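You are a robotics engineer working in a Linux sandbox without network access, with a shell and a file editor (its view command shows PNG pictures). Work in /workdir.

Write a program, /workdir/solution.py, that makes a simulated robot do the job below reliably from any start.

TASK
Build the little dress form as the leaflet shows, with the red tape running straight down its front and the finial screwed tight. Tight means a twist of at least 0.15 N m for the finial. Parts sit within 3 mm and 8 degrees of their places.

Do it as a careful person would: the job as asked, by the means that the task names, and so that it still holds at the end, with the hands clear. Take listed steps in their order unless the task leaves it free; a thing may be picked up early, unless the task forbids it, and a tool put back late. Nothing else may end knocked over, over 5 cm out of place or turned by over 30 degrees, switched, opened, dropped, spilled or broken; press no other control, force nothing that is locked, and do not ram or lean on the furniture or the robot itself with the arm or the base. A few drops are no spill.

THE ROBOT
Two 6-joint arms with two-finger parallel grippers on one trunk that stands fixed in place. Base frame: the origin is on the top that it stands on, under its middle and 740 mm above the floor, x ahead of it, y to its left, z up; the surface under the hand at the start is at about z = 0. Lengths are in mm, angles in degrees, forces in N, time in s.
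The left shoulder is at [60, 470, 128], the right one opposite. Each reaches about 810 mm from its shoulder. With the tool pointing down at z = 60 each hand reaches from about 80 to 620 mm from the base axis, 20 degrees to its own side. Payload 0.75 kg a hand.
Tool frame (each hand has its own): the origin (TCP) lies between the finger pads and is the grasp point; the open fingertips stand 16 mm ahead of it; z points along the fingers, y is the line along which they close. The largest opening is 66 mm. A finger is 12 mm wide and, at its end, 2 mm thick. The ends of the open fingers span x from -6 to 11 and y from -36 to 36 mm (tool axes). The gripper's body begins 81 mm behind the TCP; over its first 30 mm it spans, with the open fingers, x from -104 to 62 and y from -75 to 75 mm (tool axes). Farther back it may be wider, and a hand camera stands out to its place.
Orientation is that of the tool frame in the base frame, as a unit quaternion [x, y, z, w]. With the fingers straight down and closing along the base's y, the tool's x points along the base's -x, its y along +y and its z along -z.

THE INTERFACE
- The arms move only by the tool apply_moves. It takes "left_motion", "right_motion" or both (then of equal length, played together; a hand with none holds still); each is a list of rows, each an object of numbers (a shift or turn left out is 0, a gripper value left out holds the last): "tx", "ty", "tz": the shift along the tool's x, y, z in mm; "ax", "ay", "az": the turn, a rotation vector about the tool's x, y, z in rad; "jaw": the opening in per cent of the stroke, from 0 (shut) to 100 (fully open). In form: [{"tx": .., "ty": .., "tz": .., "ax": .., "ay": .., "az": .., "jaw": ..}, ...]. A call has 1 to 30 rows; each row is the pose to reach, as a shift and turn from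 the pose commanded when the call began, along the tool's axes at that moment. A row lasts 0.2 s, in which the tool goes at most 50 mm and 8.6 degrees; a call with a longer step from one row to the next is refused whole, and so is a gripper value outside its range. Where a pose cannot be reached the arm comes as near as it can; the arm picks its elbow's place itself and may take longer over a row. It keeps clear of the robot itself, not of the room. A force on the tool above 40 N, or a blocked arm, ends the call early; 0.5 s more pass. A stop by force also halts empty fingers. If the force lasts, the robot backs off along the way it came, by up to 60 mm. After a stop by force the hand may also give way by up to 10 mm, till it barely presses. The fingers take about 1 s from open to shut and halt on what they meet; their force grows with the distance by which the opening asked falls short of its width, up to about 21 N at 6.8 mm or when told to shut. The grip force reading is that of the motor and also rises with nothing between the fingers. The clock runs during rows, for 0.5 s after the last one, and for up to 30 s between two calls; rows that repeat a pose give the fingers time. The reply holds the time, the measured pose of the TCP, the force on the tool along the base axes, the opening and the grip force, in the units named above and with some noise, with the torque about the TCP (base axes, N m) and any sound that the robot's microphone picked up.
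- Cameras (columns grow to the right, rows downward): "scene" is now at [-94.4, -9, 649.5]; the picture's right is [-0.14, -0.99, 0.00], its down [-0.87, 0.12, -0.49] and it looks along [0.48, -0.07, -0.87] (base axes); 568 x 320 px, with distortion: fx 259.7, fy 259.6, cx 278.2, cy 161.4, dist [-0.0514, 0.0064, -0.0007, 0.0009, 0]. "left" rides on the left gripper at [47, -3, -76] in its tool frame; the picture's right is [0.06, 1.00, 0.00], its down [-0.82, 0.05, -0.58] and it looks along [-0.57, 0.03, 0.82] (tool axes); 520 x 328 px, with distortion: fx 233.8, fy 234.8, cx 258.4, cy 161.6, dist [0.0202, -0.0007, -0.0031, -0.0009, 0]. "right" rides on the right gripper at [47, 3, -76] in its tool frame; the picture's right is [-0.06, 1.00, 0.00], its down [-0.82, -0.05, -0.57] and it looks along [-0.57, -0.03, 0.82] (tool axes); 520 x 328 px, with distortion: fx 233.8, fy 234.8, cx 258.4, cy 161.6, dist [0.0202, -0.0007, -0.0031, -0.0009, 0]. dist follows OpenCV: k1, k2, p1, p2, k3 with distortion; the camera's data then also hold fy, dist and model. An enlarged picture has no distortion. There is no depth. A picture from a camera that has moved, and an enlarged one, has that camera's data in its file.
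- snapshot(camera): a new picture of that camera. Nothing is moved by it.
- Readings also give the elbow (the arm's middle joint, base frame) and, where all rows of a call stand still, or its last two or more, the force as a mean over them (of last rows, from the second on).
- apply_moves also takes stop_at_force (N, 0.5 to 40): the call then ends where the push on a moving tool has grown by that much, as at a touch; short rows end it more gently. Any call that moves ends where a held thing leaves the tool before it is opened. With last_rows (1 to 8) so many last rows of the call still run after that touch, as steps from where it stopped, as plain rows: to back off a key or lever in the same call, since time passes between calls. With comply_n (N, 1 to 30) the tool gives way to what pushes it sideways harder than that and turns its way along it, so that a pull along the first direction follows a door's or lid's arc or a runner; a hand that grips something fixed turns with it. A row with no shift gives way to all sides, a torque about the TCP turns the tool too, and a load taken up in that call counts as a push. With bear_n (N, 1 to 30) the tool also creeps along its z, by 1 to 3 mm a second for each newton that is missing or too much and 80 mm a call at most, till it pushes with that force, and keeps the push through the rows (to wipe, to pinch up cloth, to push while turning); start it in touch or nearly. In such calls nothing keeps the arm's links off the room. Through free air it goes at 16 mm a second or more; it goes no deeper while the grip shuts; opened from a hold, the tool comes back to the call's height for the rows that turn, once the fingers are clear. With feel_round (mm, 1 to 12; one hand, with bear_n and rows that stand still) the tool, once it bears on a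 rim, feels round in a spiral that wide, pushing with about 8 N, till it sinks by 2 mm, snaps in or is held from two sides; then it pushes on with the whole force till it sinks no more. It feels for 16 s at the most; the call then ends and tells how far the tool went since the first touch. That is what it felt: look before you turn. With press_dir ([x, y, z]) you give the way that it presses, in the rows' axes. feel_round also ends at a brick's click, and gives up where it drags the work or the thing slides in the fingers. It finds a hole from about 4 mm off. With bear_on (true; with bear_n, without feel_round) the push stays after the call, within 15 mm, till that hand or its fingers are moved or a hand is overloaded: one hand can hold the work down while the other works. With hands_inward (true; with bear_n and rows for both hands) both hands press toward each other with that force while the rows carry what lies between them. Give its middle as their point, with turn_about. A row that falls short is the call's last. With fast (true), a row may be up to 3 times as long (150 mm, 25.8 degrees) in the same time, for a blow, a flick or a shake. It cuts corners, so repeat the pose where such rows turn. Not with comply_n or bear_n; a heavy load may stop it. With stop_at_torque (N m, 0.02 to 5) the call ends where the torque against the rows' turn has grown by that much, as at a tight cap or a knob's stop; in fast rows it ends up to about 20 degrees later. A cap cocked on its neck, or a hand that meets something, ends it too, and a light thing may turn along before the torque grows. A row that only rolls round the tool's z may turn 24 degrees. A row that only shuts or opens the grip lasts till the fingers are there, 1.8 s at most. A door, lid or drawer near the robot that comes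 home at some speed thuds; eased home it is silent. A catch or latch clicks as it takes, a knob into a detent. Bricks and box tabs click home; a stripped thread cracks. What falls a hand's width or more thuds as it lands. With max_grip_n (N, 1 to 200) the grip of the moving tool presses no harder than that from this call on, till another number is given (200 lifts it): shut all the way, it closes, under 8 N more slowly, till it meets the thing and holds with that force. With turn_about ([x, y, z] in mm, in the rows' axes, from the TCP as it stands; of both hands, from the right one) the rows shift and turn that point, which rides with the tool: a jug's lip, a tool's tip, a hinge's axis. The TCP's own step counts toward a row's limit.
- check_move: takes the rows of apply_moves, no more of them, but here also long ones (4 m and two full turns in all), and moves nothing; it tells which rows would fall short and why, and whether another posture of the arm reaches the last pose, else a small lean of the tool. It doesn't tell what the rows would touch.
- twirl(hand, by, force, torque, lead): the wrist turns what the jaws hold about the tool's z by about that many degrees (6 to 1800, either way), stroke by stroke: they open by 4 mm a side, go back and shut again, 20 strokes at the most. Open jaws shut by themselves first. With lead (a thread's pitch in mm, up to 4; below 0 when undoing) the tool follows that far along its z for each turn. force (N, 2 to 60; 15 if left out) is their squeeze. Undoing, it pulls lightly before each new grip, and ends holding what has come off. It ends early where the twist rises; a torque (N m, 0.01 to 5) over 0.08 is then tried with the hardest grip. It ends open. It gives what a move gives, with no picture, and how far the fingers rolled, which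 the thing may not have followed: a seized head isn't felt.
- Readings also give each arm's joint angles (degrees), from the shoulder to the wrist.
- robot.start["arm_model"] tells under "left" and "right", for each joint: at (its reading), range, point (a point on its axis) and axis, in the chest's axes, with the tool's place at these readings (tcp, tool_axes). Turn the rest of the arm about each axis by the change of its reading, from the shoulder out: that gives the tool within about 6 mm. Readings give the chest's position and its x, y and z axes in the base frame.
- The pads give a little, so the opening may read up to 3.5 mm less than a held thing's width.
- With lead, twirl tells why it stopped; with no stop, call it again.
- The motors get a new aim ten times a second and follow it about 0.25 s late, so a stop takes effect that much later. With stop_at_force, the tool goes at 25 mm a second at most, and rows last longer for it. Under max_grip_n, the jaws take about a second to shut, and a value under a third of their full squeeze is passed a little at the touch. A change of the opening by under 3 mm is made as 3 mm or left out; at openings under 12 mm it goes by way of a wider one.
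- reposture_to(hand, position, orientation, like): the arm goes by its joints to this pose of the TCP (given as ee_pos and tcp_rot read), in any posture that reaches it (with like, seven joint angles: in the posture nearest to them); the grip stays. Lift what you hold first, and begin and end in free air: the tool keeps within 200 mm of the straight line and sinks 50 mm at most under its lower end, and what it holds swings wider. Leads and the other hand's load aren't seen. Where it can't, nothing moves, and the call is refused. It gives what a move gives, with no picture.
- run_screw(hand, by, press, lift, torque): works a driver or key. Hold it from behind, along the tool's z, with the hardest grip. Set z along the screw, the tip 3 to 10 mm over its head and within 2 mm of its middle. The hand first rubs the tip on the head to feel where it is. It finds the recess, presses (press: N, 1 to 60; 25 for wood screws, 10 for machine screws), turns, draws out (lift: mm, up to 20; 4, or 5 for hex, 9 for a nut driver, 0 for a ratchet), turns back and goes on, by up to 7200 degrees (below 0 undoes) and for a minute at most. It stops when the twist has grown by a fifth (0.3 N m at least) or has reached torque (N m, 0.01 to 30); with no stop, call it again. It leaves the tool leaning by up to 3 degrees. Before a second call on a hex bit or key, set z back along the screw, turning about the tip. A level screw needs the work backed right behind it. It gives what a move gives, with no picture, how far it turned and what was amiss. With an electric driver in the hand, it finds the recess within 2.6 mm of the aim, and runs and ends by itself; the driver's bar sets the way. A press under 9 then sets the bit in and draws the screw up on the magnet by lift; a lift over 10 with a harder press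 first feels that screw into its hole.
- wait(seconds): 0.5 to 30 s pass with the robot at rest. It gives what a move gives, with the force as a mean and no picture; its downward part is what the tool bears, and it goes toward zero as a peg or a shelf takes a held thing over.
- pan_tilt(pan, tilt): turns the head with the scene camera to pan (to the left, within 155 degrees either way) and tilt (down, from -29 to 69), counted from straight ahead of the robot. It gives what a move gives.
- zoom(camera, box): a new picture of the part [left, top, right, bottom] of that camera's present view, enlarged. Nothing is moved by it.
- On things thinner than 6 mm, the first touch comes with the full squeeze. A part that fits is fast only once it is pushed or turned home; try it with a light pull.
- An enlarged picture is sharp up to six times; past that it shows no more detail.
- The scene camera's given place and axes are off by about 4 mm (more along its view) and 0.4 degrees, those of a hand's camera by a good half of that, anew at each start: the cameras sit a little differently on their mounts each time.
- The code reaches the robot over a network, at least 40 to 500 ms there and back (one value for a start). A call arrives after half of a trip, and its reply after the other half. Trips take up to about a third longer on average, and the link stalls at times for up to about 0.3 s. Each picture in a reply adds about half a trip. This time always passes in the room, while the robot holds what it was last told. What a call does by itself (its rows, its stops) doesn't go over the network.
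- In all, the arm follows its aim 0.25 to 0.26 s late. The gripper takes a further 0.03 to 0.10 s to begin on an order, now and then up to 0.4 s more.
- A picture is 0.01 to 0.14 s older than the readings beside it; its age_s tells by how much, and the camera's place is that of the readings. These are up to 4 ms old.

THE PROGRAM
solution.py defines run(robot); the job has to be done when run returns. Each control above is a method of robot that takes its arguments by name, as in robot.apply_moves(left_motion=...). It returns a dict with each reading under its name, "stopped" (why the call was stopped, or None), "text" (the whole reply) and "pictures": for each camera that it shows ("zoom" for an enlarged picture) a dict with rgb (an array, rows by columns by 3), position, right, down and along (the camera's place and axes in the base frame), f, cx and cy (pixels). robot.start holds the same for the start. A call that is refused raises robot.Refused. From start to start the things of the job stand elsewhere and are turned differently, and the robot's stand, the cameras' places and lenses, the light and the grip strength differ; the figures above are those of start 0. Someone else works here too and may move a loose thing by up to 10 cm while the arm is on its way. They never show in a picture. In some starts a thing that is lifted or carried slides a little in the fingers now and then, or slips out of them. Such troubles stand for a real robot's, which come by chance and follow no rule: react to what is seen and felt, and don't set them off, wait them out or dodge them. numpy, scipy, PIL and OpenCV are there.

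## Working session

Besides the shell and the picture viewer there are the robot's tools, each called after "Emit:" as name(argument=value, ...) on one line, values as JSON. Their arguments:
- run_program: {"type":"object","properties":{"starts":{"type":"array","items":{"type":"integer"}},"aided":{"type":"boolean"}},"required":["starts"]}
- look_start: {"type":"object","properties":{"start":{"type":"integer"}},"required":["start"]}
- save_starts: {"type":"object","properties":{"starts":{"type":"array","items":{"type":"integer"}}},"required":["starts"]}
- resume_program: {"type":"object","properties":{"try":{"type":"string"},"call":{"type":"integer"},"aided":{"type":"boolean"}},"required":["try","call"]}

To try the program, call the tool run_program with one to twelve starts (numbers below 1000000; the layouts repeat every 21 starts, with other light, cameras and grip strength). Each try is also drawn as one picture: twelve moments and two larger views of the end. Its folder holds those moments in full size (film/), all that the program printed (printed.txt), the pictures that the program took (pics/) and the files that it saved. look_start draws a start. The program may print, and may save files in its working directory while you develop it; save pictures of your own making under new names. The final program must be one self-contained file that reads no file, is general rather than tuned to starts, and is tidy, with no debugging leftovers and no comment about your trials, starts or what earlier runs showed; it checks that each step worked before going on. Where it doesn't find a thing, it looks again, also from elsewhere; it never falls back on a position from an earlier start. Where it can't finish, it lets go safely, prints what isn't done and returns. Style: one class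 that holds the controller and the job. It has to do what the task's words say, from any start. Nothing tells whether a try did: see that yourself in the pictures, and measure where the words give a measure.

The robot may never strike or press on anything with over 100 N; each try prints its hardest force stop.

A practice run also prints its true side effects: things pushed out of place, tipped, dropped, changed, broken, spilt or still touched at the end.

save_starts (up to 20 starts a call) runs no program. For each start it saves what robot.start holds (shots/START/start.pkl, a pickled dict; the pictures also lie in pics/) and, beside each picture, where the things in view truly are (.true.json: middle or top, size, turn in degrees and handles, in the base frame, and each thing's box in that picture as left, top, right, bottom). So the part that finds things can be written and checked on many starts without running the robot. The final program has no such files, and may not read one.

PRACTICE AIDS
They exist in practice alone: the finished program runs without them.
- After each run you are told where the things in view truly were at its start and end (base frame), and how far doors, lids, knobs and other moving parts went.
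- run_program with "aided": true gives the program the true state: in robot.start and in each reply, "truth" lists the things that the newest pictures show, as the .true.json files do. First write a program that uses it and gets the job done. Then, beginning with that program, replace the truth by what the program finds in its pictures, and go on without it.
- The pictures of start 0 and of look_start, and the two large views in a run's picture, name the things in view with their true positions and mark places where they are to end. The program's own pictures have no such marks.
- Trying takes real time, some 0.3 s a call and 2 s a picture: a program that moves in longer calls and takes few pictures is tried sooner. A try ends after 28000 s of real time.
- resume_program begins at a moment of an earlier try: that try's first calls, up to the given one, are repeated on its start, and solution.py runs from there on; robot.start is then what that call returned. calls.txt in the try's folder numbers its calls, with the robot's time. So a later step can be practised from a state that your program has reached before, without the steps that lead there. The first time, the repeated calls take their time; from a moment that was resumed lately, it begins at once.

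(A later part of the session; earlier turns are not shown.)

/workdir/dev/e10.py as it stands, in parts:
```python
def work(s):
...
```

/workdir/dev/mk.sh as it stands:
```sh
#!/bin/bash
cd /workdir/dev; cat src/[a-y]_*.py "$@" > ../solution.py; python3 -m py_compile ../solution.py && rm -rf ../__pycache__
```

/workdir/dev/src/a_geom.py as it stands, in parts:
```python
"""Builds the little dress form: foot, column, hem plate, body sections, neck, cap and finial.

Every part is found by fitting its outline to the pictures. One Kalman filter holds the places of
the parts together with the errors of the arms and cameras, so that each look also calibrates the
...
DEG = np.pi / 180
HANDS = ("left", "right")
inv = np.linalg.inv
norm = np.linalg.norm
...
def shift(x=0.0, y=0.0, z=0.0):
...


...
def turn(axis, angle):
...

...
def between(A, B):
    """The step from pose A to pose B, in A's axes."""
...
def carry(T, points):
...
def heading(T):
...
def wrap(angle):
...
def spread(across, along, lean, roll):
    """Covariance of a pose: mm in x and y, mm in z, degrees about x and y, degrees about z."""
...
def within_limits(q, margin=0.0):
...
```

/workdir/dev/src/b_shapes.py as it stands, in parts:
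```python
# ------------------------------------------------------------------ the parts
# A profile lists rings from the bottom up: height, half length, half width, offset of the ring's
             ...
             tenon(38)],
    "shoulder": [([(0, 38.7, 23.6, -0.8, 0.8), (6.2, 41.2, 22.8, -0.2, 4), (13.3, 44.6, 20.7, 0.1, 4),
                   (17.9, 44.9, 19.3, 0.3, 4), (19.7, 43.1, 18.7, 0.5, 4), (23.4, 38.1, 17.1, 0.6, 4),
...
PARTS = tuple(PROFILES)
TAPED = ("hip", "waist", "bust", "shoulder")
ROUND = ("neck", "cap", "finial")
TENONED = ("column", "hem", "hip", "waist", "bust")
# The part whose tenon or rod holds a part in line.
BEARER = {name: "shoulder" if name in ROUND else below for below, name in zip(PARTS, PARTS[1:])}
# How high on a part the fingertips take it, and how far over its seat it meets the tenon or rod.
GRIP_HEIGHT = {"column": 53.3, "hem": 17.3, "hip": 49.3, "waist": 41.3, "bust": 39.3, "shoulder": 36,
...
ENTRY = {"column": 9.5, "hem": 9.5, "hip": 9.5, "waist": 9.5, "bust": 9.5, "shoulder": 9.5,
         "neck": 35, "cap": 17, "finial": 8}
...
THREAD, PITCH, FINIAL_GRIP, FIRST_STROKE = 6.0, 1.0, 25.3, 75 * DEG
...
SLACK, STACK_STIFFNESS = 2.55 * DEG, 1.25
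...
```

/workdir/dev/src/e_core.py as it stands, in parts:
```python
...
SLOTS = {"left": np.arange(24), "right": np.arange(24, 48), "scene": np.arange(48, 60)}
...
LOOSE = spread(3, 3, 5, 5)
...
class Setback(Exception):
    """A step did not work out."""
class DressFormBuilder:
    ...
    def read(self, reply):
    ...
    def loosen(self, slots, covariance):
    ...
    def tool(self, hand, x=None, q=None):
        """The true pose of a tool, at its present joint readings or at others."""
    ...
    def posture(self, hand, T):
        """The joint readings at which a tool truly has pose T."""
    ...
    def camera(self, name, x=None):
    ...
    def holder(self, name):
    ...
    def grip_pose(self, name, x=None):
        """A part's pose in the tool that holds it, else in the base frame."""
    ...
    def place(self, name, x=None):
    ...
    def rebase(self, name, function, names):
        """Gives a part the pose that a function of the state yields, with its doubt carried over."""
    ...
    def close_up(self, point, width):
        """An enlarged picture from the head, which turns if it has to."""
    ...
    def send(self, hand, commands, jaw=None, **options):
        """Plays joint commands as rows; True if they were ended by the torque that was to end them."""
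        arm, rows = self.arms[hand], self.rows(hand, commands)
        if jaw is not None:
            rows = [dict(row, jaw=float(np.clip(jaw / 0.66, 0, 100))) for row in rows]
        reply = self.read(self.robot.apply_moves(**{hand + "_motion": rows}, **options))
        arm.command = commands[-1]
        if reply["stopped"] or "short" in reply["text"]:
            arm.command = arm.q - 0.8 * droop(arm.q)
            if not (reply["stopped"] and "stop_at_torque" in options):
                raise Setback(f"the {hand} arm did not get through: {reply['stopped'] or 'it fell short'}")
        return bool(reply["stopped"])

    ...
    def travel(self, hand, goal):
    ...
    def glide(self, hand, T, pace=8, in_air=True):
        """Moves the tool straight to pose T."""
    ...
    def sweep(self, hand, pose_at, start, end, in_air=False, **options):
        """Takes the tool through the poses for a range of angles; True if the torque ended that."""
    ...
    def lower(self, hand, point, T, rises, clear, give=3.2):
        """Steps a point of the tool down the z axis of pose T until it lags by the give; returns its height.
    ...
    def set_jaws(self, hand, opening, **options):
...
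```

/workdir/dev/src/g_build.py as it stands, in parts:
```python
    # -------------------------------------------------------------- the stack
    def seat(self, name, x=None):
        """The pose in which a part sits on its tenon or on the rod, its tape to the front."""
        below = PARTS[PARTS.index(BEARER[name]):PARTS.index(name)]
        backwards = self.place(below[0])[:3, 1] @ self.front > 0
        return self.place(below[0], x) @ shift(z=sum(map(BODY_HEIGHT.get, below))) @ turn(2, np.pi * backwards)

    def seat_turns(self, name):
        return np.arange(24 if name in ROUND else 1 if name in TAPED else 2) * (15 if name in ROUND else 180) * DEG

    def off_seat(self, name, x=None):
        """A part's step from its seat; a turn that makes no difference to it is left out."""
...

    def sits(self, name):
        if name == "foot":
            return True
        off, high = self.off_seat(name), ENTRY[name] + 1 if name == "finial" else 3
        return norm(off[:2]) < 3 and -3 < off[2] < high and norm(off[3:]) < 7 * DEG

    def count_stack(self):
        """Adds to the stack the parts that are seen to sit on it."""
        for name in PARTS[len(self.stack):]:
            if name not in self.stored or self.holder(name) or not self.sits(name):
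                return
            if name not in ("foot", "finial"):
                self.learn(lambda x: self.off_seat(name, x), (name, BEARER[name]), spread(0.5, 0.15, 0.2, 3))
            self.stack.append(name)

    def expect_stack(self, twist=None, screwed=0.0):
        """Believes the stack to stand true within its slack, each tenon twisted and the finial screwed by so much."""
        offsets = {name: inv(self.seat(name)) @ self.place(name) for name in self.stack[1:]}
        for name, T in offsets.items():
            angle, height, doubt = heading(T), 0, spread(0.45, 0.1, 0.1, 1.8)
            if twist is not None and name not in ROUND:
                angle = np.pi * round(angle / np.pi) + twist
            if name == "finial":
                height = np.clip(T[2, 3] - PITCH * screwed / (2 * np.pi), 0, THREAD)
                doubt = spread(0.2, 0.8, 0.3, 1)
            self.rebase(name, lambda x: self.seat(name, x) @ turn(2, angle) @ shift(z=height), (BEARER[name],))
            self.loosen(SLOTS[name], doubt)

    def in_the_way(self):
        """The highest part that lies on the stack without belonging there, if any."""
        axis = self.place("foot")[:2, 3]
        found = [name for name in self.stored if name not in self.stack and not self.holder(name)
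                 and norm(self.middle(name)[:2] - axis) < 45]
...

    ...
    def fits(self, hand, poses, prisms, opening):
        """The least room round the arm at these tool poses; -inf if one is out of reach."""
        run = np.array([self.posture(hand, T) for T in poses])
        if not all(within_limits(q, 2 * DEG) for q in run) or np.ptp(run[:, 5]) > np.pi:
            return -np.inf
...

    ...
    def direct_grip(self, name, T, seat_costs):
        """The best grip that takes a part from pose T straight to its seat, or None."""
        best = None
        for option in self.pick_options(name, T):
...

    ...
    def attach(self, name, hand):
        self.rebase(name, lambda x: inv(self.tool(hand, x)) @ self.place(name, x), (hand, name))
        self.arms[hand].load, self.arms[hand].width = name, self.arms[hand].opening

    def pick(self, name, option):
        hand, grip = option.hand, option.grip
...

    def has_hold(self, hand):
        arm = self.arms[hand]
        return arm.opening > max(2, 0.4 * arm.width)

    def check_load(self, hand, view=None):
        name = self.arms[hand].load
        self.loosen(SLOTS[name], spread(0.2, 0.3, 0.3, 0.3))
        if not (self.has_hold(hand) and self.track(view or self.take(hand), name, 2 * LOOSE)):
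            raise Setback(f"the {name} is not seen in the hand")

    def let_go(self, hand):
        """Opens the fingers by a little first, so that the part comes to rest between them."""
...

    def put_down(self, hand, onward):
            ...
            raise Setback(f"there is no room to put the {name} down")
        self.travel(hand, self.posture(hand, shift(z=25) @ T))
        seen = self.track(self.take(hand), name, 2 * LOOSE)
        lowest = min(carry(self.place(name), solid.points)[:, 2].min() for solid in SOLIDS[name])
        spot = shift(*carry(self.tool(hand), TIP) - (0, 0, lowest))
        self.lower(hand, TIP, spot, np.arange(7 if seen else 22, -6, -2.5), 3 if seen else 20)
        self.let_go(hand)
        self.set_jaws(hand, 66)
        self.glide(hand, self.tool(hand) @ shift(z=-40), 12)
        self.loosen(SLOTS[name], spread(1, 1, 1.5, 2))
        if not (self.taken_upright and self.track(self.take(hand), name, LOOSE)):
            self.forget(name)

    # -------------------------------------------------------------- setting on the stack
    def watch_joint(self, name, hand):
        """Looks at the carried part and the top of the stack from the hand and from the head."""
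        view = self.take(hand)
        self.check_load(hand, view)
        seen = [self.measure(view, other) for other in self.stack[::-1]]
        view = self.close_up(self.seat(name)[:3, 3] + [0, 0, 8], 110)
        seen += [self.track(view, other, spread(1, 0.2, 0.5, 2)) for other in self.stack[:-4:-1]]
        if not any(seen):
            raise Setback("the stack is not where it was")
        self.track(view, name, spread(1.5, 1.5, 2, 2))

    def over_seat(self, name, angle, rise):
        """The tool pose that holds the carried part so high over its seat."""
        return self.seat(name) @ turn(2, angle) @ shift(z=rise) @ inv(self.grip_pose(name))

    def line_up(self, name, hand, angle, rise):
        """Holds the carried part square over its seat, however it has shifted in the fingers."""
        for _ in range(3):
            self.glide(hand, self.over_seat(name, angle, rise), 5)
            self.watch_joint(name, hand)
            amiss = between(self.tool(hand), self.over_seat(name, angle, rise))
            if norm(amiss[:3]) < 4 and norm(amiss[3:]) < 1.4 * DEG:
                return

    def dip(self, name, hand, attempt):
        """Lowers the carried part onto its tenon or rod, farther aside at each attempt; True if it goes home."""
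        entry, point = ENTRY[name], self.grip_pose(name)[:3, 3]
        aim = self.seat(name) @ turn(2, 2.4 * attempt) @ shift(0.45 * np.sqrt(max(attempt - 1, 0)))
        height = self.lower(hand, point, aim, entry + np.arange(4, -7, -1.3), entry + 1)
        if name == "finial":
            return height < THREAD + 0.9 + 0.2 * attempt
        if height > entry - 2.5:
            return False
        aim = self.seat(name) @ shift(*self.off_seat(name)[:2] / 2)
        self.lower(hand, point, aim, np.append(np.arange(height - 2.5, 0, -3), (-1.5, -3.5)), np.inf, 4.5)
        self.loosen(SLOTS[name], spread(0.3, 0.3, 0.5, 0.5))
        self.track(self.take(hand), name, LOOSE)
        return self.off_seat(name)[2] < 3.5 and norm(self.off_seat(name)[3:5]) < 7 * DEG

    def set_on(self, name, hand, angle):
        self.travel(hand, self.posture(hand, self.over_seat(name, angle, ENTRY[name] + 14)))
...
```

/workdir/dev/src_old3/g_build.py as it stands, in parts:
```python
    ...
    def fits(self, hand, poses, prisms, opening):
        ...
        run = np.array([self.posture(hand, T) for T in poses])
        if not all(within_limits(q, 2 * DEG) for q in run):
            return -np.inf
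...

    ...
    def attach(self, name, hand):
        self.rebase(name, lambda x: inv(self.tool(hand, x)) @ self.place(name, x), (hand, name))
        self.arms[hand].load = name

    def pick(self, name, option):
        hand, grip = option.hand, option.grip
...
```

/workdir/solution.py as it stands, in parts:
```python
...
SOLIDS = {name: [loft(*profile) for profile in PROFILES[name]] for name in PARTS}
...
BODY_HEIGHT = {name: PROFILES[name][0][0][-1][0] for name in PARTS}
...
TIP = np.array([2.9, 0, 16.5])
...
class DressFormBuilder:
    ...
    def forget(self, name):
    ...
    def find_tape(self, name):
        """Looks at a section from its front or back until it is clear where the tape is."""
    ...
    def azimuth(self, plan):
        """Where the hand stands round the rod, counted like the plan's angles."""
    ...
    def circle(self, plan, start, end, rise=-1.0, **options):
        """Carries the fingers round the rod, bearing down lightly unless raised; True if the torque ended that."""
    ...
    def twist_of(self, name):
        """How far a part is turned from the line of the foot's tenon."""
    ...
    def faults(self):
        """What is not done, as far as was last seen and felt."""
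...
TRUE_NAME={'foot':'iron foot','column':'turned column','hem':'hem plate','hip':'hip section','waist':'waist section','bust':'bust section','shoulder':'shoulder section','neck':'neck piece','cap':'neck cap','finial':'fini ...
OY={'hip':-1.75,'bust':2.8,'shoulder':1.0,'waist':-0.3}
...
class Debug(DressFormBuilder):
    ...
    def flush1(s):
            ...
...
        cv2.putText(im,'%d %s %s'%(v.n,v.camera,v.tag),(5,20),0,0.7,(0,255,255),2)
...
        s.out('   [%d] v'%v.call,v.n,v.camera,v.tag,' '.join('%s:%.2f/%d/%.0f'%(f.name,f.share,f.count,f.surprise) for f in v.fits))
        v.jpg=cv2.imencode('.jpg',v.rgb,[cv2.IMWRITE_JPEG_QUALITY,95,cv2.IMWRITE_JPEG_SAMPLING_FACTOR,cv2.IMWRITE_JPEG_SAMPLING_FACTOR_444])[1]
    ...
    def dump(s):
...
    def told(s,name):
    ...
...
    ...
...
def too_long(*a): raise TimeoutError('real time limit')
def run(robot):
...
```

```bash
cd /workdir/dev; python3 - <<'E'
import re
def sub(f,a,b,n=1):
    s=open(f).read(); assert s.count(a)==n,(f,a,s.count(a)); open(f,'w').write(s.replace(a,b))
def cut(f,a,b,new):
    s=open(f).read(); i=s.index(a); j=s.index(b,i) if b else len(s); open(f,'w').write(s[:i]+new+s[j:])
f='src/g_build.py'
cut(f,'    def seat(self','    def seat_turns','''    def seat(self, name, x=None):
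        """The pose in which a part sits on its tenon or on the rod, its tape to the front."""
        below = PARTS[PARTS.index(BEARER[name]):PARTS.index(name)]
        backwards = self.place(below[0])[:3, 1] @ self.front > 0
        return self.place(below[0], x) @ shift(z=sum(map(BODY_HEIGHT.get, below))) @ turn(2, np.pi * backwards)

''')
cut(f,'    def count_stack','    def in_the_way','''    def sits(self, name):
        if name == "foot":
            return True
        off, high = self.off_seat(name), ENTRY[name] + 1 if name == "finial" else 3
        return norm(off[:2]) < 3 and -3 < off[2] < high and norm(off[3:]) < 7 * DEG

    def count_stack(self):
        """Adds to the stack the parts that are seen to sit on it."""
        for name in PARTS[len(self.stack):]:
            if name not in self.stored or self.holder(name) or not self.sits(name):
                return
            if name not in ("foot", "finial"):
                self.learn(lambda x: self.off_seat(name, x), (name, BEARER[name]), spread(0.5, 0.15, 0.2, 3))
            self.stack.append(name)

    def expect_stack(self, twist=None, screwed=0.0):
        """Believes the stack to stand true within its slack, each tenon twisted and the finial screwed by so much."""
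        offsets = {name: inv(self.seat(name)) @ self.place(name) for name in self.stack[1:]}
        for name, T in offsets.items():
            angle, height, doubt = heading(T), 0, spread(0.45, 0.1, 0.1, 1.8)
            if twist is not None and name not in ROUND:
                angle = np.pi * round(angle / np.pi) + twist
            if name == "finial":
                height = np.clip(T[2, 3] - PITCH * screwed / (2 * np.pi), 0, THREAD)
                doubt = spread(0.2, 0.8, 0.3, 1)
            self.rebase(name, lambda x: self.seat(name, x) @ turn(2, angle) @ shift(z=height), (BEARER[name],))
            self.loosen(SLOTS[name], doubt)

''')
sub('src/b_shapes.py','# How high on a part','''# The part whose tenon or rod holds a part in line.
BEARER = {name: "shoulder" if name in ROUND else below for below, name in zip(PARTS, PARTS[1:])}
# How high on a part''')
sub(f,'''        if not all(within_limits(q, 2 * DEG) for q in run):''','''        if not all(within_limits(q, 2 * DEG) for q in run) or np.ptp(run[:, 5]) > np.pi:''')
s=open(f).read(); s=re.sub(r' *self\.say\(.*\n','',s); open(f,'w').write(s)
sub(f,'''        self.arms[hand].load = name

''','''        self.arms[hand].load, self.arms[hand].width = name, self.arms[hand].opening

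''')
cut(f,'    def check_load','    def let_go','''    def has_hold(self, hand):
        arm = self.arms[hand]
        return arm.opening > max(2, 0.4 * arm.width)

    def check_load(self, hand, view=None):
        name = self.arms[hand].load
        self.loosen(SLOTS[name], spread(0.2, 0.3, 0.3, 0.3))
        if not (self.has_hold(hand) and self.track(view or self.take(hand), name, 2 * LOOSE)):
            raise Setback(f"the {name} is not seen in the hand")

''')
cut(f,'''        self.travel(hand, self.posture(hand, shift(z=25) @ T))''','    # ---------------------------------------------------------','''        self.travel(hand, self.posture(hand, shift(z=25) @ T))
        seen = self.track(self.take(hand), name, 2 * LOOSE)
        lowest = min(carry(self.place(name), solid.points)[:, 2].min() for solid in SOLIDS[name])
        spot = shift(*carry(self.tool(hand), TIP) - (0, 0, lowest))
        self.lower(hand, TIP, spot, np.arange(7 if seen else 22, -6, -2.5), 3 if seen else 20)
        self.let_go(hand)
        self.set_jaws(hand, 66)
        self.glide(hand, self.tool(hand) @ shift(z=-40), 12)
        self.loosen(SLOTS[name], spread(1, 1, 1.5, 2))
        if not (self.taken_upright and self.track(self.take(hand), name, LOOSE)):
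            self.forget(name)

''')
cut(f,'    def watch_joint',None,'''    def watch_joint(self, name, hand):
        """Looks at the carried part and the top of the stack from the hand and from the head."""
        view = self.take(hand)
        self.check_load(hand, view)
        seen = [self.measure(view, other) for other in self.stack[::-1]]
        view = self.close_up(self.seat(name)[:3, 3] + [0, 0, 8], 110)
        seen += [self.track(view, other, spread(1, 0.2, 0.5, 2)) for other in self.stack[:-4:-1]]
        if not any(seen):
            raise Setback("the stack is not where it was")
        self.track(view, name, spread(1.5, 1.5, 2, 2))

    def over_seat(self, name, angle, rise):
        """The tool pose that holds the carried part so high over its seat."""
        return self.seat(name) @ turn(2, angle) @ shift(z=rise) @ inv(self.grip_pose(name))

    def line_up(self, name, hand, angle, rise):
        """Holds the carried part square over its seat, however it has shifted in the fingers."""
        for _ in range(3):
            self.glide(hand, self.over_seat(name, angle, rise), 5)
            self.watch_joint(name, hand)
            amiss = between(self.tool(hand), self.over_seat(name, angle, rise))
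            if norm(amiss[:3]) < 4 and norm(amiss[3:]) < 1.4 * DEG:
                return

    def dip(self, name, hand, attempt):
        """Lowers the carried part onto its tenon or rod, farther aside at each attempt; True if it goes home."""
        entry, point = ENTRY[name], self.grip_pose(name)[:3, 3]
        aim = self.seat(name) @ turn(2, 2.4 * attempt) @ shift(0.45 * np.sqrt(max(attempt - 1, 0)))
        height = self.lower(hand, point, aim, entry + np.arange(4, -7, -1.3), entry + 1)
        if name == "finial":
            return height < THREAD + 0.9 + 0.2 * attempt
        if height > entry - 2.5:
            return False
        aim = self.seat(name) @ shift(*self.off_seat(name)[:2] / 2)
        self.lower(hand, point, aim, np.append(np.arange(height - 2.5, 0, -3), (-1.5, -3.5)), np.inf, 4.5)
        self.loosen(SLOTS[name], spread(0.3, 0.3, 0.5, 0.5))
        self.track(self.take(hand), name, LOOSE)
        return self.off_seat(name)[2] < 3.5 and norm(self.off_seat(name)[3:5]) < 7 * DEG

    def set_on(self, name, hand, angle):
        self.travel(hand, self.posture(hand, self.over_seat(name, angle, ENTRY[name] + 14)))
        self.watch_joint(name, hand)
        for attempt in range(14):
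            self.line_up(name, hand, angle, ENTRY[name] + 5)
            if self.dip(name, hand, attempt):
                break
            self.glide(hand, shift(z=ENTRY[name] + 10 - self.off_seat(name)[2]) @ self.tool(hand), 5)
        else:
            self.put_down(hand, True)
            raise Setback(f"the {name} does not go on")
        if name == "finial":
            rise = self.off_seat(name)[2] - 2.5
            self.sweep(hand, lambda angle: self.over_seat(name, angle, rise), angle, angle - FIRST_STROKE)
            self.expect_stack(-SLACK)
        self.let_go(hand)
        self.glide(hand, shift(z=14) @ self.tool(hand), 8)
        self.set_jaws(hand, 66)
        self.confirm_seated(name, hand)

    def confirm_seated(self, name, hand):
        self.loosen(SLOTS[name], spread(0.7, 1, 1, 1.5))
        for other in self.stack[1:]:
            self.loosen(SLOTS[other], spread(0.2, 0.02, 0.05, 0.7))
        if self.tape.get(name) == "inferred":
            del self.tape[name]
        if self.track(self.take(hand), name, LOOSE):
            if name in TAPED:
                self.find_tape(name)
            self.count_stack()
        if name not in self.stack:
            raise Setback(f"the {name} does not sit right")
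''')
E
grep -n 'self.say\|tape_seen\|FULL_HEIGHT\|self.note\|deg6' src/*.py; grep -c 'def sweep' src/e_core.py; grep -c suppress src/a_geom.py; ls src
cat > dbg.py <<'E'


import pickle, time, signal, traceback
np.set_printoptions(precision=2, suppress=True, linewidth=200, legacy='1.25')
TRUE_NAME={'foot':'iron foot','column':'turned column','hem':'hem plate','hip':'hip section','waist':'waist section','bust':'bust section','shoulder':'shoulder section','neck':'neck piece','cap':'neck cap','finial':'finial'}
OY={'hip':-1.75,'bust':2.8,'shoulder':1.0,'waist':-0.3}
FULL_HEIGHT={name: SOLIDS[name][-1].high[2] for name in PARTS}
def deg6(s): return np.r_[s[:3],s[3:]/DEG].round(1)
LAST=Record(fit=None,scores=[]); plain_fit=fit_part; plain_like=likeness
def fit_part(view,name,*a):
    f=plain_fit(view,name,*a)
    if f and getattr(view,'measuring',0):
        LAST.fit=Record(name=name,pose=f.pose,share=f.share,count=f.count,surprise=np.inf,at=f.edges.at,solids=[(o,T) for o,_,T in view.solids],balls=view.balls); view.fits.append(LAST.fit)
    return f
def likeness(view,stuff,name,fit,known):
    r=plain_like(view,stuff,name,fit,known); LAST.scores.append((r,name,(view.cam0@fit.pose)[2,2] if hasattr(view,'cam0') else 0)); return r
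class Debug(DressFormBuilder):
    def __init__(s,robot,state=None):
        s.moves=[]; s.states={}; s.pending=[]; s.truth={}; s.views=[]; s.logf=open('log.txt','w'); s.t0=time.time()
        class Tap:
            def __getattr__(_,k):
                a=getattr(robot,k)
                if not callable(a) or isinstance(a,type): return a
                def f(**kw):
                    r=a(**kw)
                    for t in r.get('truth') or []: s.truth[t['name']]=t
                    s.ncall+=1
                    if r.get('heard'): s.say('SOUND',r['heard'])
                    if r.get('stopped') and 'torque' not in r['stopped'] or k=='apply_moves' and 'short' in r['text']: s.say('STOP',r['stopped'] or [l for l in r['text'].split('\n') if 'short' in l])
                    return r
                return f
        s.ncall=0
        for t in robot.start.get('truth') or []: s.truth[t['name']]=t
        def made(e,*a): Exception.__init__(e,*a); s.say('SETBACK',*a,[f.name for f in traceback.extract_stack()[-5:-1]])
        Setback.__init__=made
        if state: s.__dict__.update(state); s.robot=Tap()
        else: super().__init__(Tap())
    def save(s):
        s.states[s.ncall]=pickle.dumps({k:v for k,v in s.__dict__.items() if not callable(v) and k not in ('robot','moves','states','pending','views','logf','t0','lenses','reply')}|{'reply':{k:v for k,v in s.reply.items() if k!='pictures'},'lenses':{c:dict(l,rgb=np.zeros(l['rgb'].shape[:2]+(0,))) for c,l in s.lenses.items()}})
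    def send(s,hand,commands,jaw=None,**o):
        a=s.arms[hand]; m=Record(call=s.ncall+1,hand=hand,c0=a.command.copy(),q0=a.q.copy(),rows=np.array(commands),jaw=jaw,load=a.load,who=[f.name for f in traceback.extract_stack()[-5:-1]])
        try: return super().send(hand,commands,jaw,**o)
        finally: m.q=a.q.copy(); m.opening=a.opening; m.force=s.reply[hand+'_force']; m.moment=s.reply[hand+'_moment']; s.moves.append(m)
    def measure(s,view,name):
        view.measuring=getattr(view,'measuring',0)+1
        try: return super().measure(view,name)
        finally: view.measuring-=1
    def learn(s,m,names,noise,limit=np.inf):
        r=super().learn(m,names,noise,limit)
        if limit<99: LAST.fit.surprise=r
        return r
    def track(s,view,name,doubt):
        A=s.grip_pose(name); n=len(view.fits); r=super().track(view,name,doubt)
        if len(view.fits)>n+1 and view.fits[n].surprise>=30: s.say('TRACK',name,view.camera,r,deg6(between(A,s.grip_pose(name))) if r else '','v%d'%view.n)
        return r
    def read_tape(s,view,name):
        a=s.tape.get(name); h=heading(s.place(name)); super().read_tape(view,name)
        if s.tape.get(name)!=a: s.say('tape',name,s.tape[name],'FLIP'*int(abs(wrap(heading(s.place(name))-h))>1))
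    def say(s,*a): s.pending+=[('[%d]'%s.ncall,)+a]
    def out(s,*a): print(*a,file=s.logf,flush=True)
    def take(s,camera,box=None):
        v=super().take(camera,box); v.fits=[]; v.n=len(s.views); v.call=s.ncall; v.tag=getattr(s,'tag','')
        v.cam0=s.camera(camera); v.q={h:s.arms[h].q.copy() for h in HANDS}
        s.flush(); s.views.append(v); return v
    def flush(s):
        if s.views and hasattr(s.views[-1],'image'): s.flush1()
        for a in s.pending: s.out(*a)
        s.pending=[]
    def flush1(s):
        v=s.views[-1]; im=cv2.resize(v.rgb[:,:,::-1],None,fx=2,fy=2,interpolation=cv2.INTER_CUBIC)
        for f in v.fits:
            for p in f.at: cv2.circle(im,tuple(int(x) for x in (p+.5)*32-8),16,(255,0,255) if f.surprise<30 else (0,0,255),-1,cv2.LINE_AA,4)
        cv2.putText(im,'%d %s %s'%(v.n,v.camera,v.tag),(5,20),0,0.7,(0,255,255),2)
        cv2.imwrite('v%03d.jpg'%v.n,im,[cv2.IMWRITE_JPEG_QUALITY,80])
        s.out('   [%d] v'%v.call,v.n,v.camera,v.tag,' '.join('%s:%.2f/%d/%.0f'%(f.name,f.share,f.count,f.surprise) for f in v.fits))
        v.jpg=cv2.imencode('.jpg',v.rgb,[cv2.IMWRITE_JPEG_QUALITY,95,cv2.IMWRITE_JPEG_SAMPLING_FACTOR,cv2.IMWRITE_JPEG_SAMPLING_FACTOR_444])[1]
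        del v.image,v.edge_maps,v.solids,v.rgb
    def dump(s):
        s.say('time',round(time.time()-s.t0)); s.flush(); pickle.dump(s.views,open('views.pkl','wb')); s.save(); pickle.dump(s.states,open('states.pkl','wb')); pickle.dump(s.moves,open('moves.pkl','wb'))
    def told(s,name):
        t=s.truth.get(TRUE_NAME[name],{}); return t.get('centre'),t.get('yaw'),t.get('tilt')
    def est(s,name):
        T=s.place(name); return np.r_[(T@shift(0,-OY.get(name,0),FULL_HEIGHT[name]/2))[:3,3],heading(T)/DEG,np.arccos(min(1,T[2,2]))/DEG].round(1)
    def scores(s):
        r=' '.join('%s:%.2f/%.1f'%(n,c,z) for c,n,z in sorted(LAST.scores,reverse=True)[:4]); LAST.scores.clear(); return r
    def identify(s,camera,point):
        n=len(s.views); super().identify(camera,point)
        if len(s.views)>n: s.say('identify v%d'%n,point[:2].round(),s.scores())
    def seek_on_stack(s,camera):
        n=len(s.views); super().seek_on_stack(camera)
        if len(s.views)>n: s.say('seek v%d'%n,s.scores())
    def adopt(s,view,name,T):
        super().adopt(view,name,T); s.say('adopt',name,s.est(name) if name in s.stored else None,s.told(name))
    def step(s):
        s.save(); return super().step()
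    def advance(s):
        s.tag=PARTS[len(s.stack)]; s.save(); return super().advance()
    def pick(s,name,o):
        s.say('grip',name,o.hand,round(o.cost,1),o.opening,round(np.degrees(np.arccos(-o.grip[2,2]))),'q',(s.posture(o.hand,s.place(name)@o.grip)/DEG).round())
        super().pick(name,o); s.say('held',deg6(between(inv(o.grip),s.grip_pose(name))),s.arms[o.hand].opening)
    def put_down(s,h,onward):
        n=s.arms[h].load; s.say('PUT',n,onward); super().put_down(h,onward); s.say('put',n in s.stored and s.est(n),s.told(n))
    def dip(s,name,hand,attempt):
        r=super().dip(name,hand,attempt); s.say('dip',name,attempt,r,deg6(s.off_seat(name)),s.reply[hand+'_force']); return r
    def confirm_seated(s,name,hand):
        try: super().confirm_seated(name,hand)
        finally: s.say('set',name in s.stack,deg6(s.off_seat(name)),s.est(name),s.told(name))
    def calibrate(s,h):
        s.tag='cal'; return super().calibrate(h)
    def tell(s):
        return (' '.join('%s'%(s.told(n)[1],) for n in PARTS[:7]),s.told('shoulder')[0],s.told('finial')) if s.truth else ''
    def pinch(s,p,az):
        super().pinch(p,az); s.felt=[]; s.say('pinch',s.arms[p.hand].opening,s.reply[p.hand+'_grasp_force'],s.top,s.tell())
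    def watch_top(s,*a,**k):
        super().watch_top(*a,**k); s.top=np.r_[(s.seat('finial')-s.place('foot'))[:2,3],s.off_seat('finial')[2],s.twist_of('shoulder')/DEG].round(1)
    def run_down(s,p):
        super().run_down(p)
        if s.snug: s.say('snug',round((s.azimuth(p)-p.middle)/DEG),s.off_seat('finial')[2].round(1))
    def twist_felt(s,h):
        r=super().twist_felt(h); s.felt.append(r); return r
    def wrench(s,p):
        s.save(); super().wrench(p); s.say('wrench',np.array(s.felt),s.arms[p.hand].opening)
    def straighten(s,p):
        super().straighten(p); s.say('straight',s.top,s.tell())
    def stroke_plan(s):
        p=super().stroke_plan(); s.say('plan',p.hand,round(p.lean/DEG),round(p.middle/DEG),round(p.span/DEG)); return p
    def tighten(s):
        s.tag='screw'; s.save(); return super().tighten()
    def recover(s,**a):
        s.tag='recover'; s.save(); return super().recover(**a)
    def build(s):
        super().build()
        s.say('END',s.faults(),np.array(s.torques),len(s.stack)==10 and np.array([s.twist_of(n)/DEG for n in PARTS[1:7]]+[s.off_seat('finial')[2]]).round(1),s.tell())
STATE=None; LIMIT=5000
def too_long(*a): raise TimeoutError('real time limit')
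def run(robot):
    signal.signal(signal.SIGALRM,too_long); signal.alarm(LIMIT)
    s=Debug(robot,STATE and pickle.loads(STATE))
    try: work(s)
    except Exception:
        s.say(traceback.format_exc()); print(traceback.format_exc()[-200:])
    finally: signal.alarm(0); s.dump()
E
cat > final.sh <<'E'
#!/bin/bash
cd /workdir/dev; cat src/[a-z]_*.py > ../solution.py; python3 -m py_compile ../solution.py && rm -rf ../__pycache__
E
chmod +x final.sh; ./mk.sh dbg.py e10.py; timeout 200 python3 smoke.py 0; ./show.sh sim_start0 150 | tail -8; df -h /workdir | tail -1
```

```text
1
1
a_geom.py
b_shapes.py
c_vision.py
d_room.py
e_core.py
f_job.py
g_build.py
h_screw.py
i_steps.py
z_run.py
[737] identify v608 [ 413. -136.] 
[738] identify v609 [333. -81.] foot:0.18/1.0 foot:0.14/1.0 foot:0.14/1.0 foot:0.14/1.0
[739] identify v610 [ 429. -126.] foot:0.20/1.0 foot:0.19/1.0 foot:0.18/1.0 foot:0.18/1.0
[740] identify v611 [   7. -114.] 
[741] identify v612 [ -72. -175.] 
[744] identify v614 [519.  66.] foot:0.18/1.0 foot:0.18/1.0 foot:0.18/1.0 foot:0.18/1.0
[745] identify v615 [406.  83.] foot:0.43/1.0 foot:0.43/1.0 foot:0.43/1.0 foot:0.43/1.0
[746] identify v616 [421.  91.] foot:0.25/1.0 foot:0.23/1.0 foot:0.22/1.0 foot:0.22/1.0
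/dev/vda        252G  2.9G   79G   4% /
```

```bash
cd /workdir/dev; ls; wc -l src/*.py dbg.py e10.py; cat mk.sh final.sh show.sh last.sh; cat e10.py
```

```text
base.py
c1.py
c2.py
dbg.py
dbg_old3.py
e1.py
e10.py
e11.py
e12.py
e13.py
e14.py
e15.py
e16.py
e17.py
e18.py
e2.py
e3.py
e4.py
e5.py
e6.py
e7.py
e8.py
e9.py
f1.py
f2.py
final.sh
k1.py
k2.py
k3.py
kin.pkl
last.sh
lib.py
m1.py
m10.py
m11.py
m12.py
m13.py
m2.py
m3.py
m4.py
m5.py
m6.py
m7.py
m8.py
m9.py
mk.sh
mont.py
o1.txt
o2.txt
params.pkl
r1.py
s1.py
s2.py
s3.py
s4.py
sh1.py
sh2.py
shapes2.pkl
show.sh
smoke.py
src
src_old1
src_old2
src_old3
st.py
start_prof.py
state.py
t1.py
vis0.py
   152 src/a_geom.py
    57 src/b_shapes.py
   425 src/c_vision.py
   101 src/d_room.py
   463 src/e_core.py
   216 src/f_job.py
   294 src/g_build.py
   134 src/h_screw.py
    92 src/i_steps.py
     4 src/z_run.py
   142 dbg.py
     2 e10.py
  2082 total
#!/bin/bash
cd /workdir/dev; cat src/[a-y]_*.py "$@" > ../solution.py; python3 -m py_compile ../solution.py && rm -rf ../__pycache__
#!/bin/bash
cd /workdir/dev; cat src/[a-z]_*.py > ../solution.py; python3 -m py_compile ../solution.py && rm -rf ../__pycache__
#!/bin/bash
# condensed log of a run
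grep -v '^   \[' /workdir/runs/$1/log.txt | cut -c1-${2:-200}
#!/bin/bash
r=$(ls /workdir/runs | grep -v sim | tail -1); echo $r; grep -v '^   \[' /workdir/runs/$r/log.txt | cut -c1-${1:-200}
def work(s):
    s.build()
```

```bash
cd /workdir/dev; cat src/a_geom.py src/b_shapes.py
```

```text
"""Builds the little dress form: foot, column, hem plate, body sections, neck, cap and finial.

Every part is found by fitting its outline to the pictures. One Kalman filter holds the places of
the parts together with the errors of the arms and cameras, so that each look also calibrates the
robot. Lengths are in mm and angles in radians.
"""
from contextlib import suppress
from types import SimpleNamespace as Record

import cv2
import numpy as np
from scipy.sparse.csgraph import dijkstra

DEG = np.pi / 180
HANDS = ("left", "right")
inv = np.linalg.inv
norm = np.linalg.norm


# ------------------------------------------------------------------ poses
def pose(turn=None, place=(0, 0, 0)):
    T = np.eye(4)
    if turn is not None:
        T[:3, :3] = turn
    T[:3, 3] = place
    return T


def shift(x=0.0, y=0.0, z=0.0):
    return pose(None, (x, y, z))


def spin(axis, angle):
    """Rotation matrices about the x, y or z axis (0, 1 or 2)."""
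    i, j = (axis + 1) % 3, (axis + 2) % 3
    R = np.zeros(np.shape(angle) + (3, 3))
    R[..., axis, axis] = 1
    R[..., i, i] = R[..., j, j] = np.cos(angle)
    R[..., j, i] = np.sin(angle)
    R[..., i, j] = -R[..., j, i]
    return R


def turn(axis, angle):
    return pose(spin(axis, angle))


def nudge(step):
    """The pose for a shift and a rotation vector."""
    return pose(cv2.Rodrigues(np.array(step[3:], float))[0], step[:3])


def step_of(T):
    return np.concatenate([T[:3, 3], cv2.Rodrigues(np.ascontiguousarray(T[:3, :3]))[0][:, 0]])


def between(A, B):
    """The step from pose A to pose B, in A's axes."""
    return step_of(inv(A) @ B)


def carry(T, points):
    return points @ T[:3, :3].T + T[:3, 3]


def heading(T):
    return np.arctan2(T[1, 0], T[0, 0])


def wrap(angle):
    return (angle + np.pi) % (2 * np.pi) - np.pi


def spread(across, along, lean, roll):
    """Covariance of a pose: mm in x and y, mm in z, degrees about x and y, degrees about z."""
    return np.diag(np.square([across, across, along, lean * DEG, lean * DEG, roll * DEG]))


def quaternion_matrix(quaternion):
    x, y, z, w = np.array(quaternion) / norm(quaternion)
    K = np.array([[0, -z, y], [z, 0, -x], [-y, x, 0]])
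    return np.eye(3) + 2 * w * K + 2 * K @ K


# ------------------------------------------------------------------ the arm
UPPER_ARM = np.array([59.55, 0.0, 300.0])
FOREARM = 300.0
WRIST_TO_TCP = 199.8
WRIST_FRICTION = 0.025
LOWEST = np.array([-168, -95, 26, -110, 15, -171]) * DEG
HIGHEST = np.array([168, 66, 165, 110, 121, 171]) * DEG
FINGERS_DOWN = turn(1, np.pi)


def links(shoulder, q):
    """Axes and origin of the upper arm, the forearm and the tool, for one or many postures."""
    waist = spin(2, q[..., 0])
    upper = waist @ spin(1, q[..., 1])
    fore = waist @ spin(1, q[..., 1] + q[..., 2]) @ spin(2, q[..., 3])
    tool = fore @ spin(1, q[..., 4]) @ spin(2, q[..., 5])
    elbow = shoulder + upper @ UPPER_ARM
    tcp = elbow + FOREARM * fore[..., 2] + WRIST_TO_TCP * tool[..., 2]
    return (upper, shoulder + 0 * elbow), (fore, elbow), (tool, tcp)


def forward(shoulder, q):
    return pose(*links(shoulder, q)[2])


def backward(shoulder, T):
    """The elbow-up joint angles for a tool pose; out of reach, the arm comes out stretched."""
    x, y, z = T[:3, 3] - WRIST_TO_TCP * T[:3, 2] - shoulder
    upper, offset = norm(UPPER_ARM), np.arctan2(UPPER_ARM[0], UPPER_ARM[2])
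    cosine = (x * x + y * y + z * z - upper ** 2 - FOREARM ** 2) / (2 * upper * FOREARM)
    bend = np.arccos(np.clip(cosine, -1, 1))
    lift = np.arctan2(np.hypot(x, y), z)
    lift -= np.arctan2(FOREARM * np.sin(bend), upper + FOREARM * np.cos(bend))
    waist = np.arctan2(y, x)
    M = (spin(2, waist) @ spin(1, lift + bend)).T @ T[:3, :3]
    return np.array([waist, lift - offset, bend + offset, np.arctan2(M[1, 2], M[0, 2]),
                     np.arccos(np.clip(M[2, 2], -1, 1)), np.arctan2(M[2, 1], -M[2, 0])])


def droop(q):
    """How far gravity draws each soft joint from its command."""
    _, (fore, elbow), (tool, _) = links(np.zeros(3), q)
    upper, lower, hand = np.array([elbow / 300, fore[:, 2], tool[:, 2]]) @ spin(2, q[0])[:, 0]
    _, pitch, roll = np.cross(tool[:, 2], (0, 0, -1)) @ fore
    return np.array([0, upper + 0.77 * lower + 0.35 * hand, 0.38 * lower, 0.2 * roll, 0.14 * pitch, 0]) * DEG


def play(q):
    """How far a command has to pull at each joint before friction lets it follow."""
    return np.array([0.17, 0.45, 0.31, 0.17, 0.28, 0.23]) * DEG + 0.53 * abs(droop(q))


def paced(shoulder, run, pace):
    """Rows along a run of postures that start and end gently and go about pace mm at most."""
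    axes, places = links(shoulder, run)[2]
    turns = norm(np.diff(axes, axis=0), axis=(1, 2)) / np.sqrt(2)
    lengths = np.maximum(norm(np.diff(places, axis=0), axis=1), turns * 350)
    gone = np.concatenate([[0], np.cumsum(lengths + 1e-6)])
    count = int(gone[-1] / pace) + 1
    speeds = np.concatenate([[0.3, 0.7], np.ones(count - 1), [0.6, 0.3, 0.1]]) if count > 1 else np.ones(1)
    marks = np.cumsum(speeds) / speeds.sum() * gone[-1]
    return np.array([np.interp(marks, gone, joint) for joint in run.T]).T


def within_limits(q, margin=0.0):
    return bool(np.all(q > LOWEST + margin) and np.all(q < HIGHEST - margin))


# ------------------------------------------------------------------ the parts
# A profile lists rings from the bottom up: height, half length, half width, offset of the ring's
# middle along y, and the length over which its corner is rounded. The tape lies on the -y side.
def turned(*rings):
    return [(z, r, r, 0, cut) for z, r, cut in rings], 2.0


def tenon(z):
    return [(z, 9.9, 6, 0, 0), (z + 11, 10, 6, 0, 1.5)], 11.0


PROFILES = {
    "foot": [turned((0.9, 61.7, 0.5), (9.3, 61.6, 0.8), (11.9, 57.5, 0.5), (15.5, 54.5, 0.8),
                    (18.7, 25.6, 0.5), (22, 24, 0.8)), tenon(22)],
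    "column": [turned((0, 17, 0.7), (13.6, 17, 1.2), (16.9, 11.3, 0.9), (25.7, 13.5, 3.4), (39.1, 9.8, 0.5),
                      (42.6, 15.9, 0.6), (52, 15.9, 0.8)), tenon(52)],
    "hem": [([(0, 44, 29, 0, 2), (16, 44, 29, 0, 2)], 2.0), tenon(16)],
    "hip": [([(0, 41.4, 26.5, 1.1, 2), (9.6, 41.9, 27, 1.2, 5), (19.2, 42.1, 27.2, 1.4, 5),
              (28.8, 40.9, 26.7, 1.2, 5), (38.4, 38, 25.1, 0.9, 5), (48, 35.3, 23.3, 0.3, 0.7)], 2.3),
            tenon(48)],
    "waist": [([(0, 35.4, 23.4, 0.4, 1), (8, 32.7, 22.1, 0.2, 4), (16, 29.9, 20.8, -0.2, 4),
                (24, 28.6, 20.8, -0.4, 4), (32, 29.7, 20.9, -0.5, 4), (40, 31.9, 21.7, -0.7, 0.6)], 2.3),
              tenon(40)],
    "bust": [([(0, 31.8, 21.8, -0.6, 0.8), (7.6, 33.3, 23.1, -1.3, 4), (15.2, 34.4, 25.2, -2, 4),
               (22.8, 36, 25.7, -2.5, 4), (30.4, 37.2, 25.1, -1.7, 4), (38, 38.9, 23.6, -0.7, 0.8)], 2.3),
             tenon(38)],
    "shoulder": [([(0, 38.7, 23.6, -0.8, 0.8), (6.2, 41.2, 22.8, -0.2, 4), (13.3, 44.6, 20.7, 0.1, 4),
                   (17.9, 44.9, 19.3, 0.3, 4), (19.7, 43.1, 18.7, 0.5, 4), (23.4, 38.1, 17.1, 0.6, 4),
                   (26.2, 31.9, 16.1, 0.6, 4), (29.1, 23.3, 15, 0.3, 4), (31, 15.7, 14.2, 0.2, 4)], 2.3),
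                 turned((31, 2.7, 0), (66, 2.7, 0.7))],
    "neck": [turned((0, 13, 1.2), (18, 13, 0.6)), turned((18, 3.6, 0), (18.05, 3.6, 0))],
    "cap": [turned((0, 16, 2.7), (9, 16, 2)), turned((9, 3.7, 0), (9.05, 3.7, 0))],
    "finial": [turned((0, 9.9, 0.4), (3.2, 9.9, 0.4), (5, 13.35, 0.4), (17.9, 13.35, 0.5), (23.8, 8.1, 0.8),
                      (26.2, 2.7, 3), (29, 0.2, 0.1))],
}
FINGER_PROFILE = [(-68, 26, 16, 14, 0), (-39, 20.5, 10.5, 8.5, 0), (19.5, 7, 3, 1, 0)], 12.0
PARTS = tuple(PROFILES)
TAPED = ("hip", "waist", "bust", "shoulder")
ROUND = ("neck", "cap", "finial")
TENONED = ("column", "hem", "hip", "waist", "bust")
# The part whose tenon or rod holds a part in line.
BEARER = {name: "shoulder" if name in ROUND else below for below, name in zip(PARTS, PARTS[1:])}
# How high on a part the fingertips take it, and how far over its seat it meets the tenon or rod.
GRIP_HEIGHT = {"column": 53.3, "hem": 17.3, "hip": 49.3, "waist": 41.3, "bust": 39.3, "shoulder": 36,
               "neck": 3.5, "cap": 1.5, "finial": 5}
BODY_GRIPS = {"column": (47, 26), "hem": (8,), "hip": (18,), "waist": (6,), "bust": (20,), "shoulder": (8,),
              "neck": (9,), "cap": (4.5,), "finial": (11,)}
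ENTRY = {"column": 9.5, "hem": 9.5, "hip": 9.5, "waist": 9.5, "bust": 9.5, "shoulder": 9.5,
         "neck": 35, "cap": 17, "finial": 8}
# The thread's length and pitch, the jaws' opening on the finial, and the turn that starts it on the thread.
THREAD, PITCH, FINIAL_GRIP, FIRST_STROKE = 6.0, 1.0, 25.3, 75 * DEG
# Torques on the finial in N m: what the task asks, what leaves a margin, and where turning ends.
TIGHT, ENOUGH, AMPLE = 0.15, 0.185, 0.22
# How far a tenon turns in its mortise either way, and the torque per radian of the form beyond that.
SLACK, STACK_STIFFNESS = 2.55 * DEG, 1.25
DARK = ("foot", "column", "hem", "cap", "finial")
LEAFLET_WIDTH, LEAFLET_LENGTH, LEAFLET_LEAN = 420, 297, 27 * DEG
```

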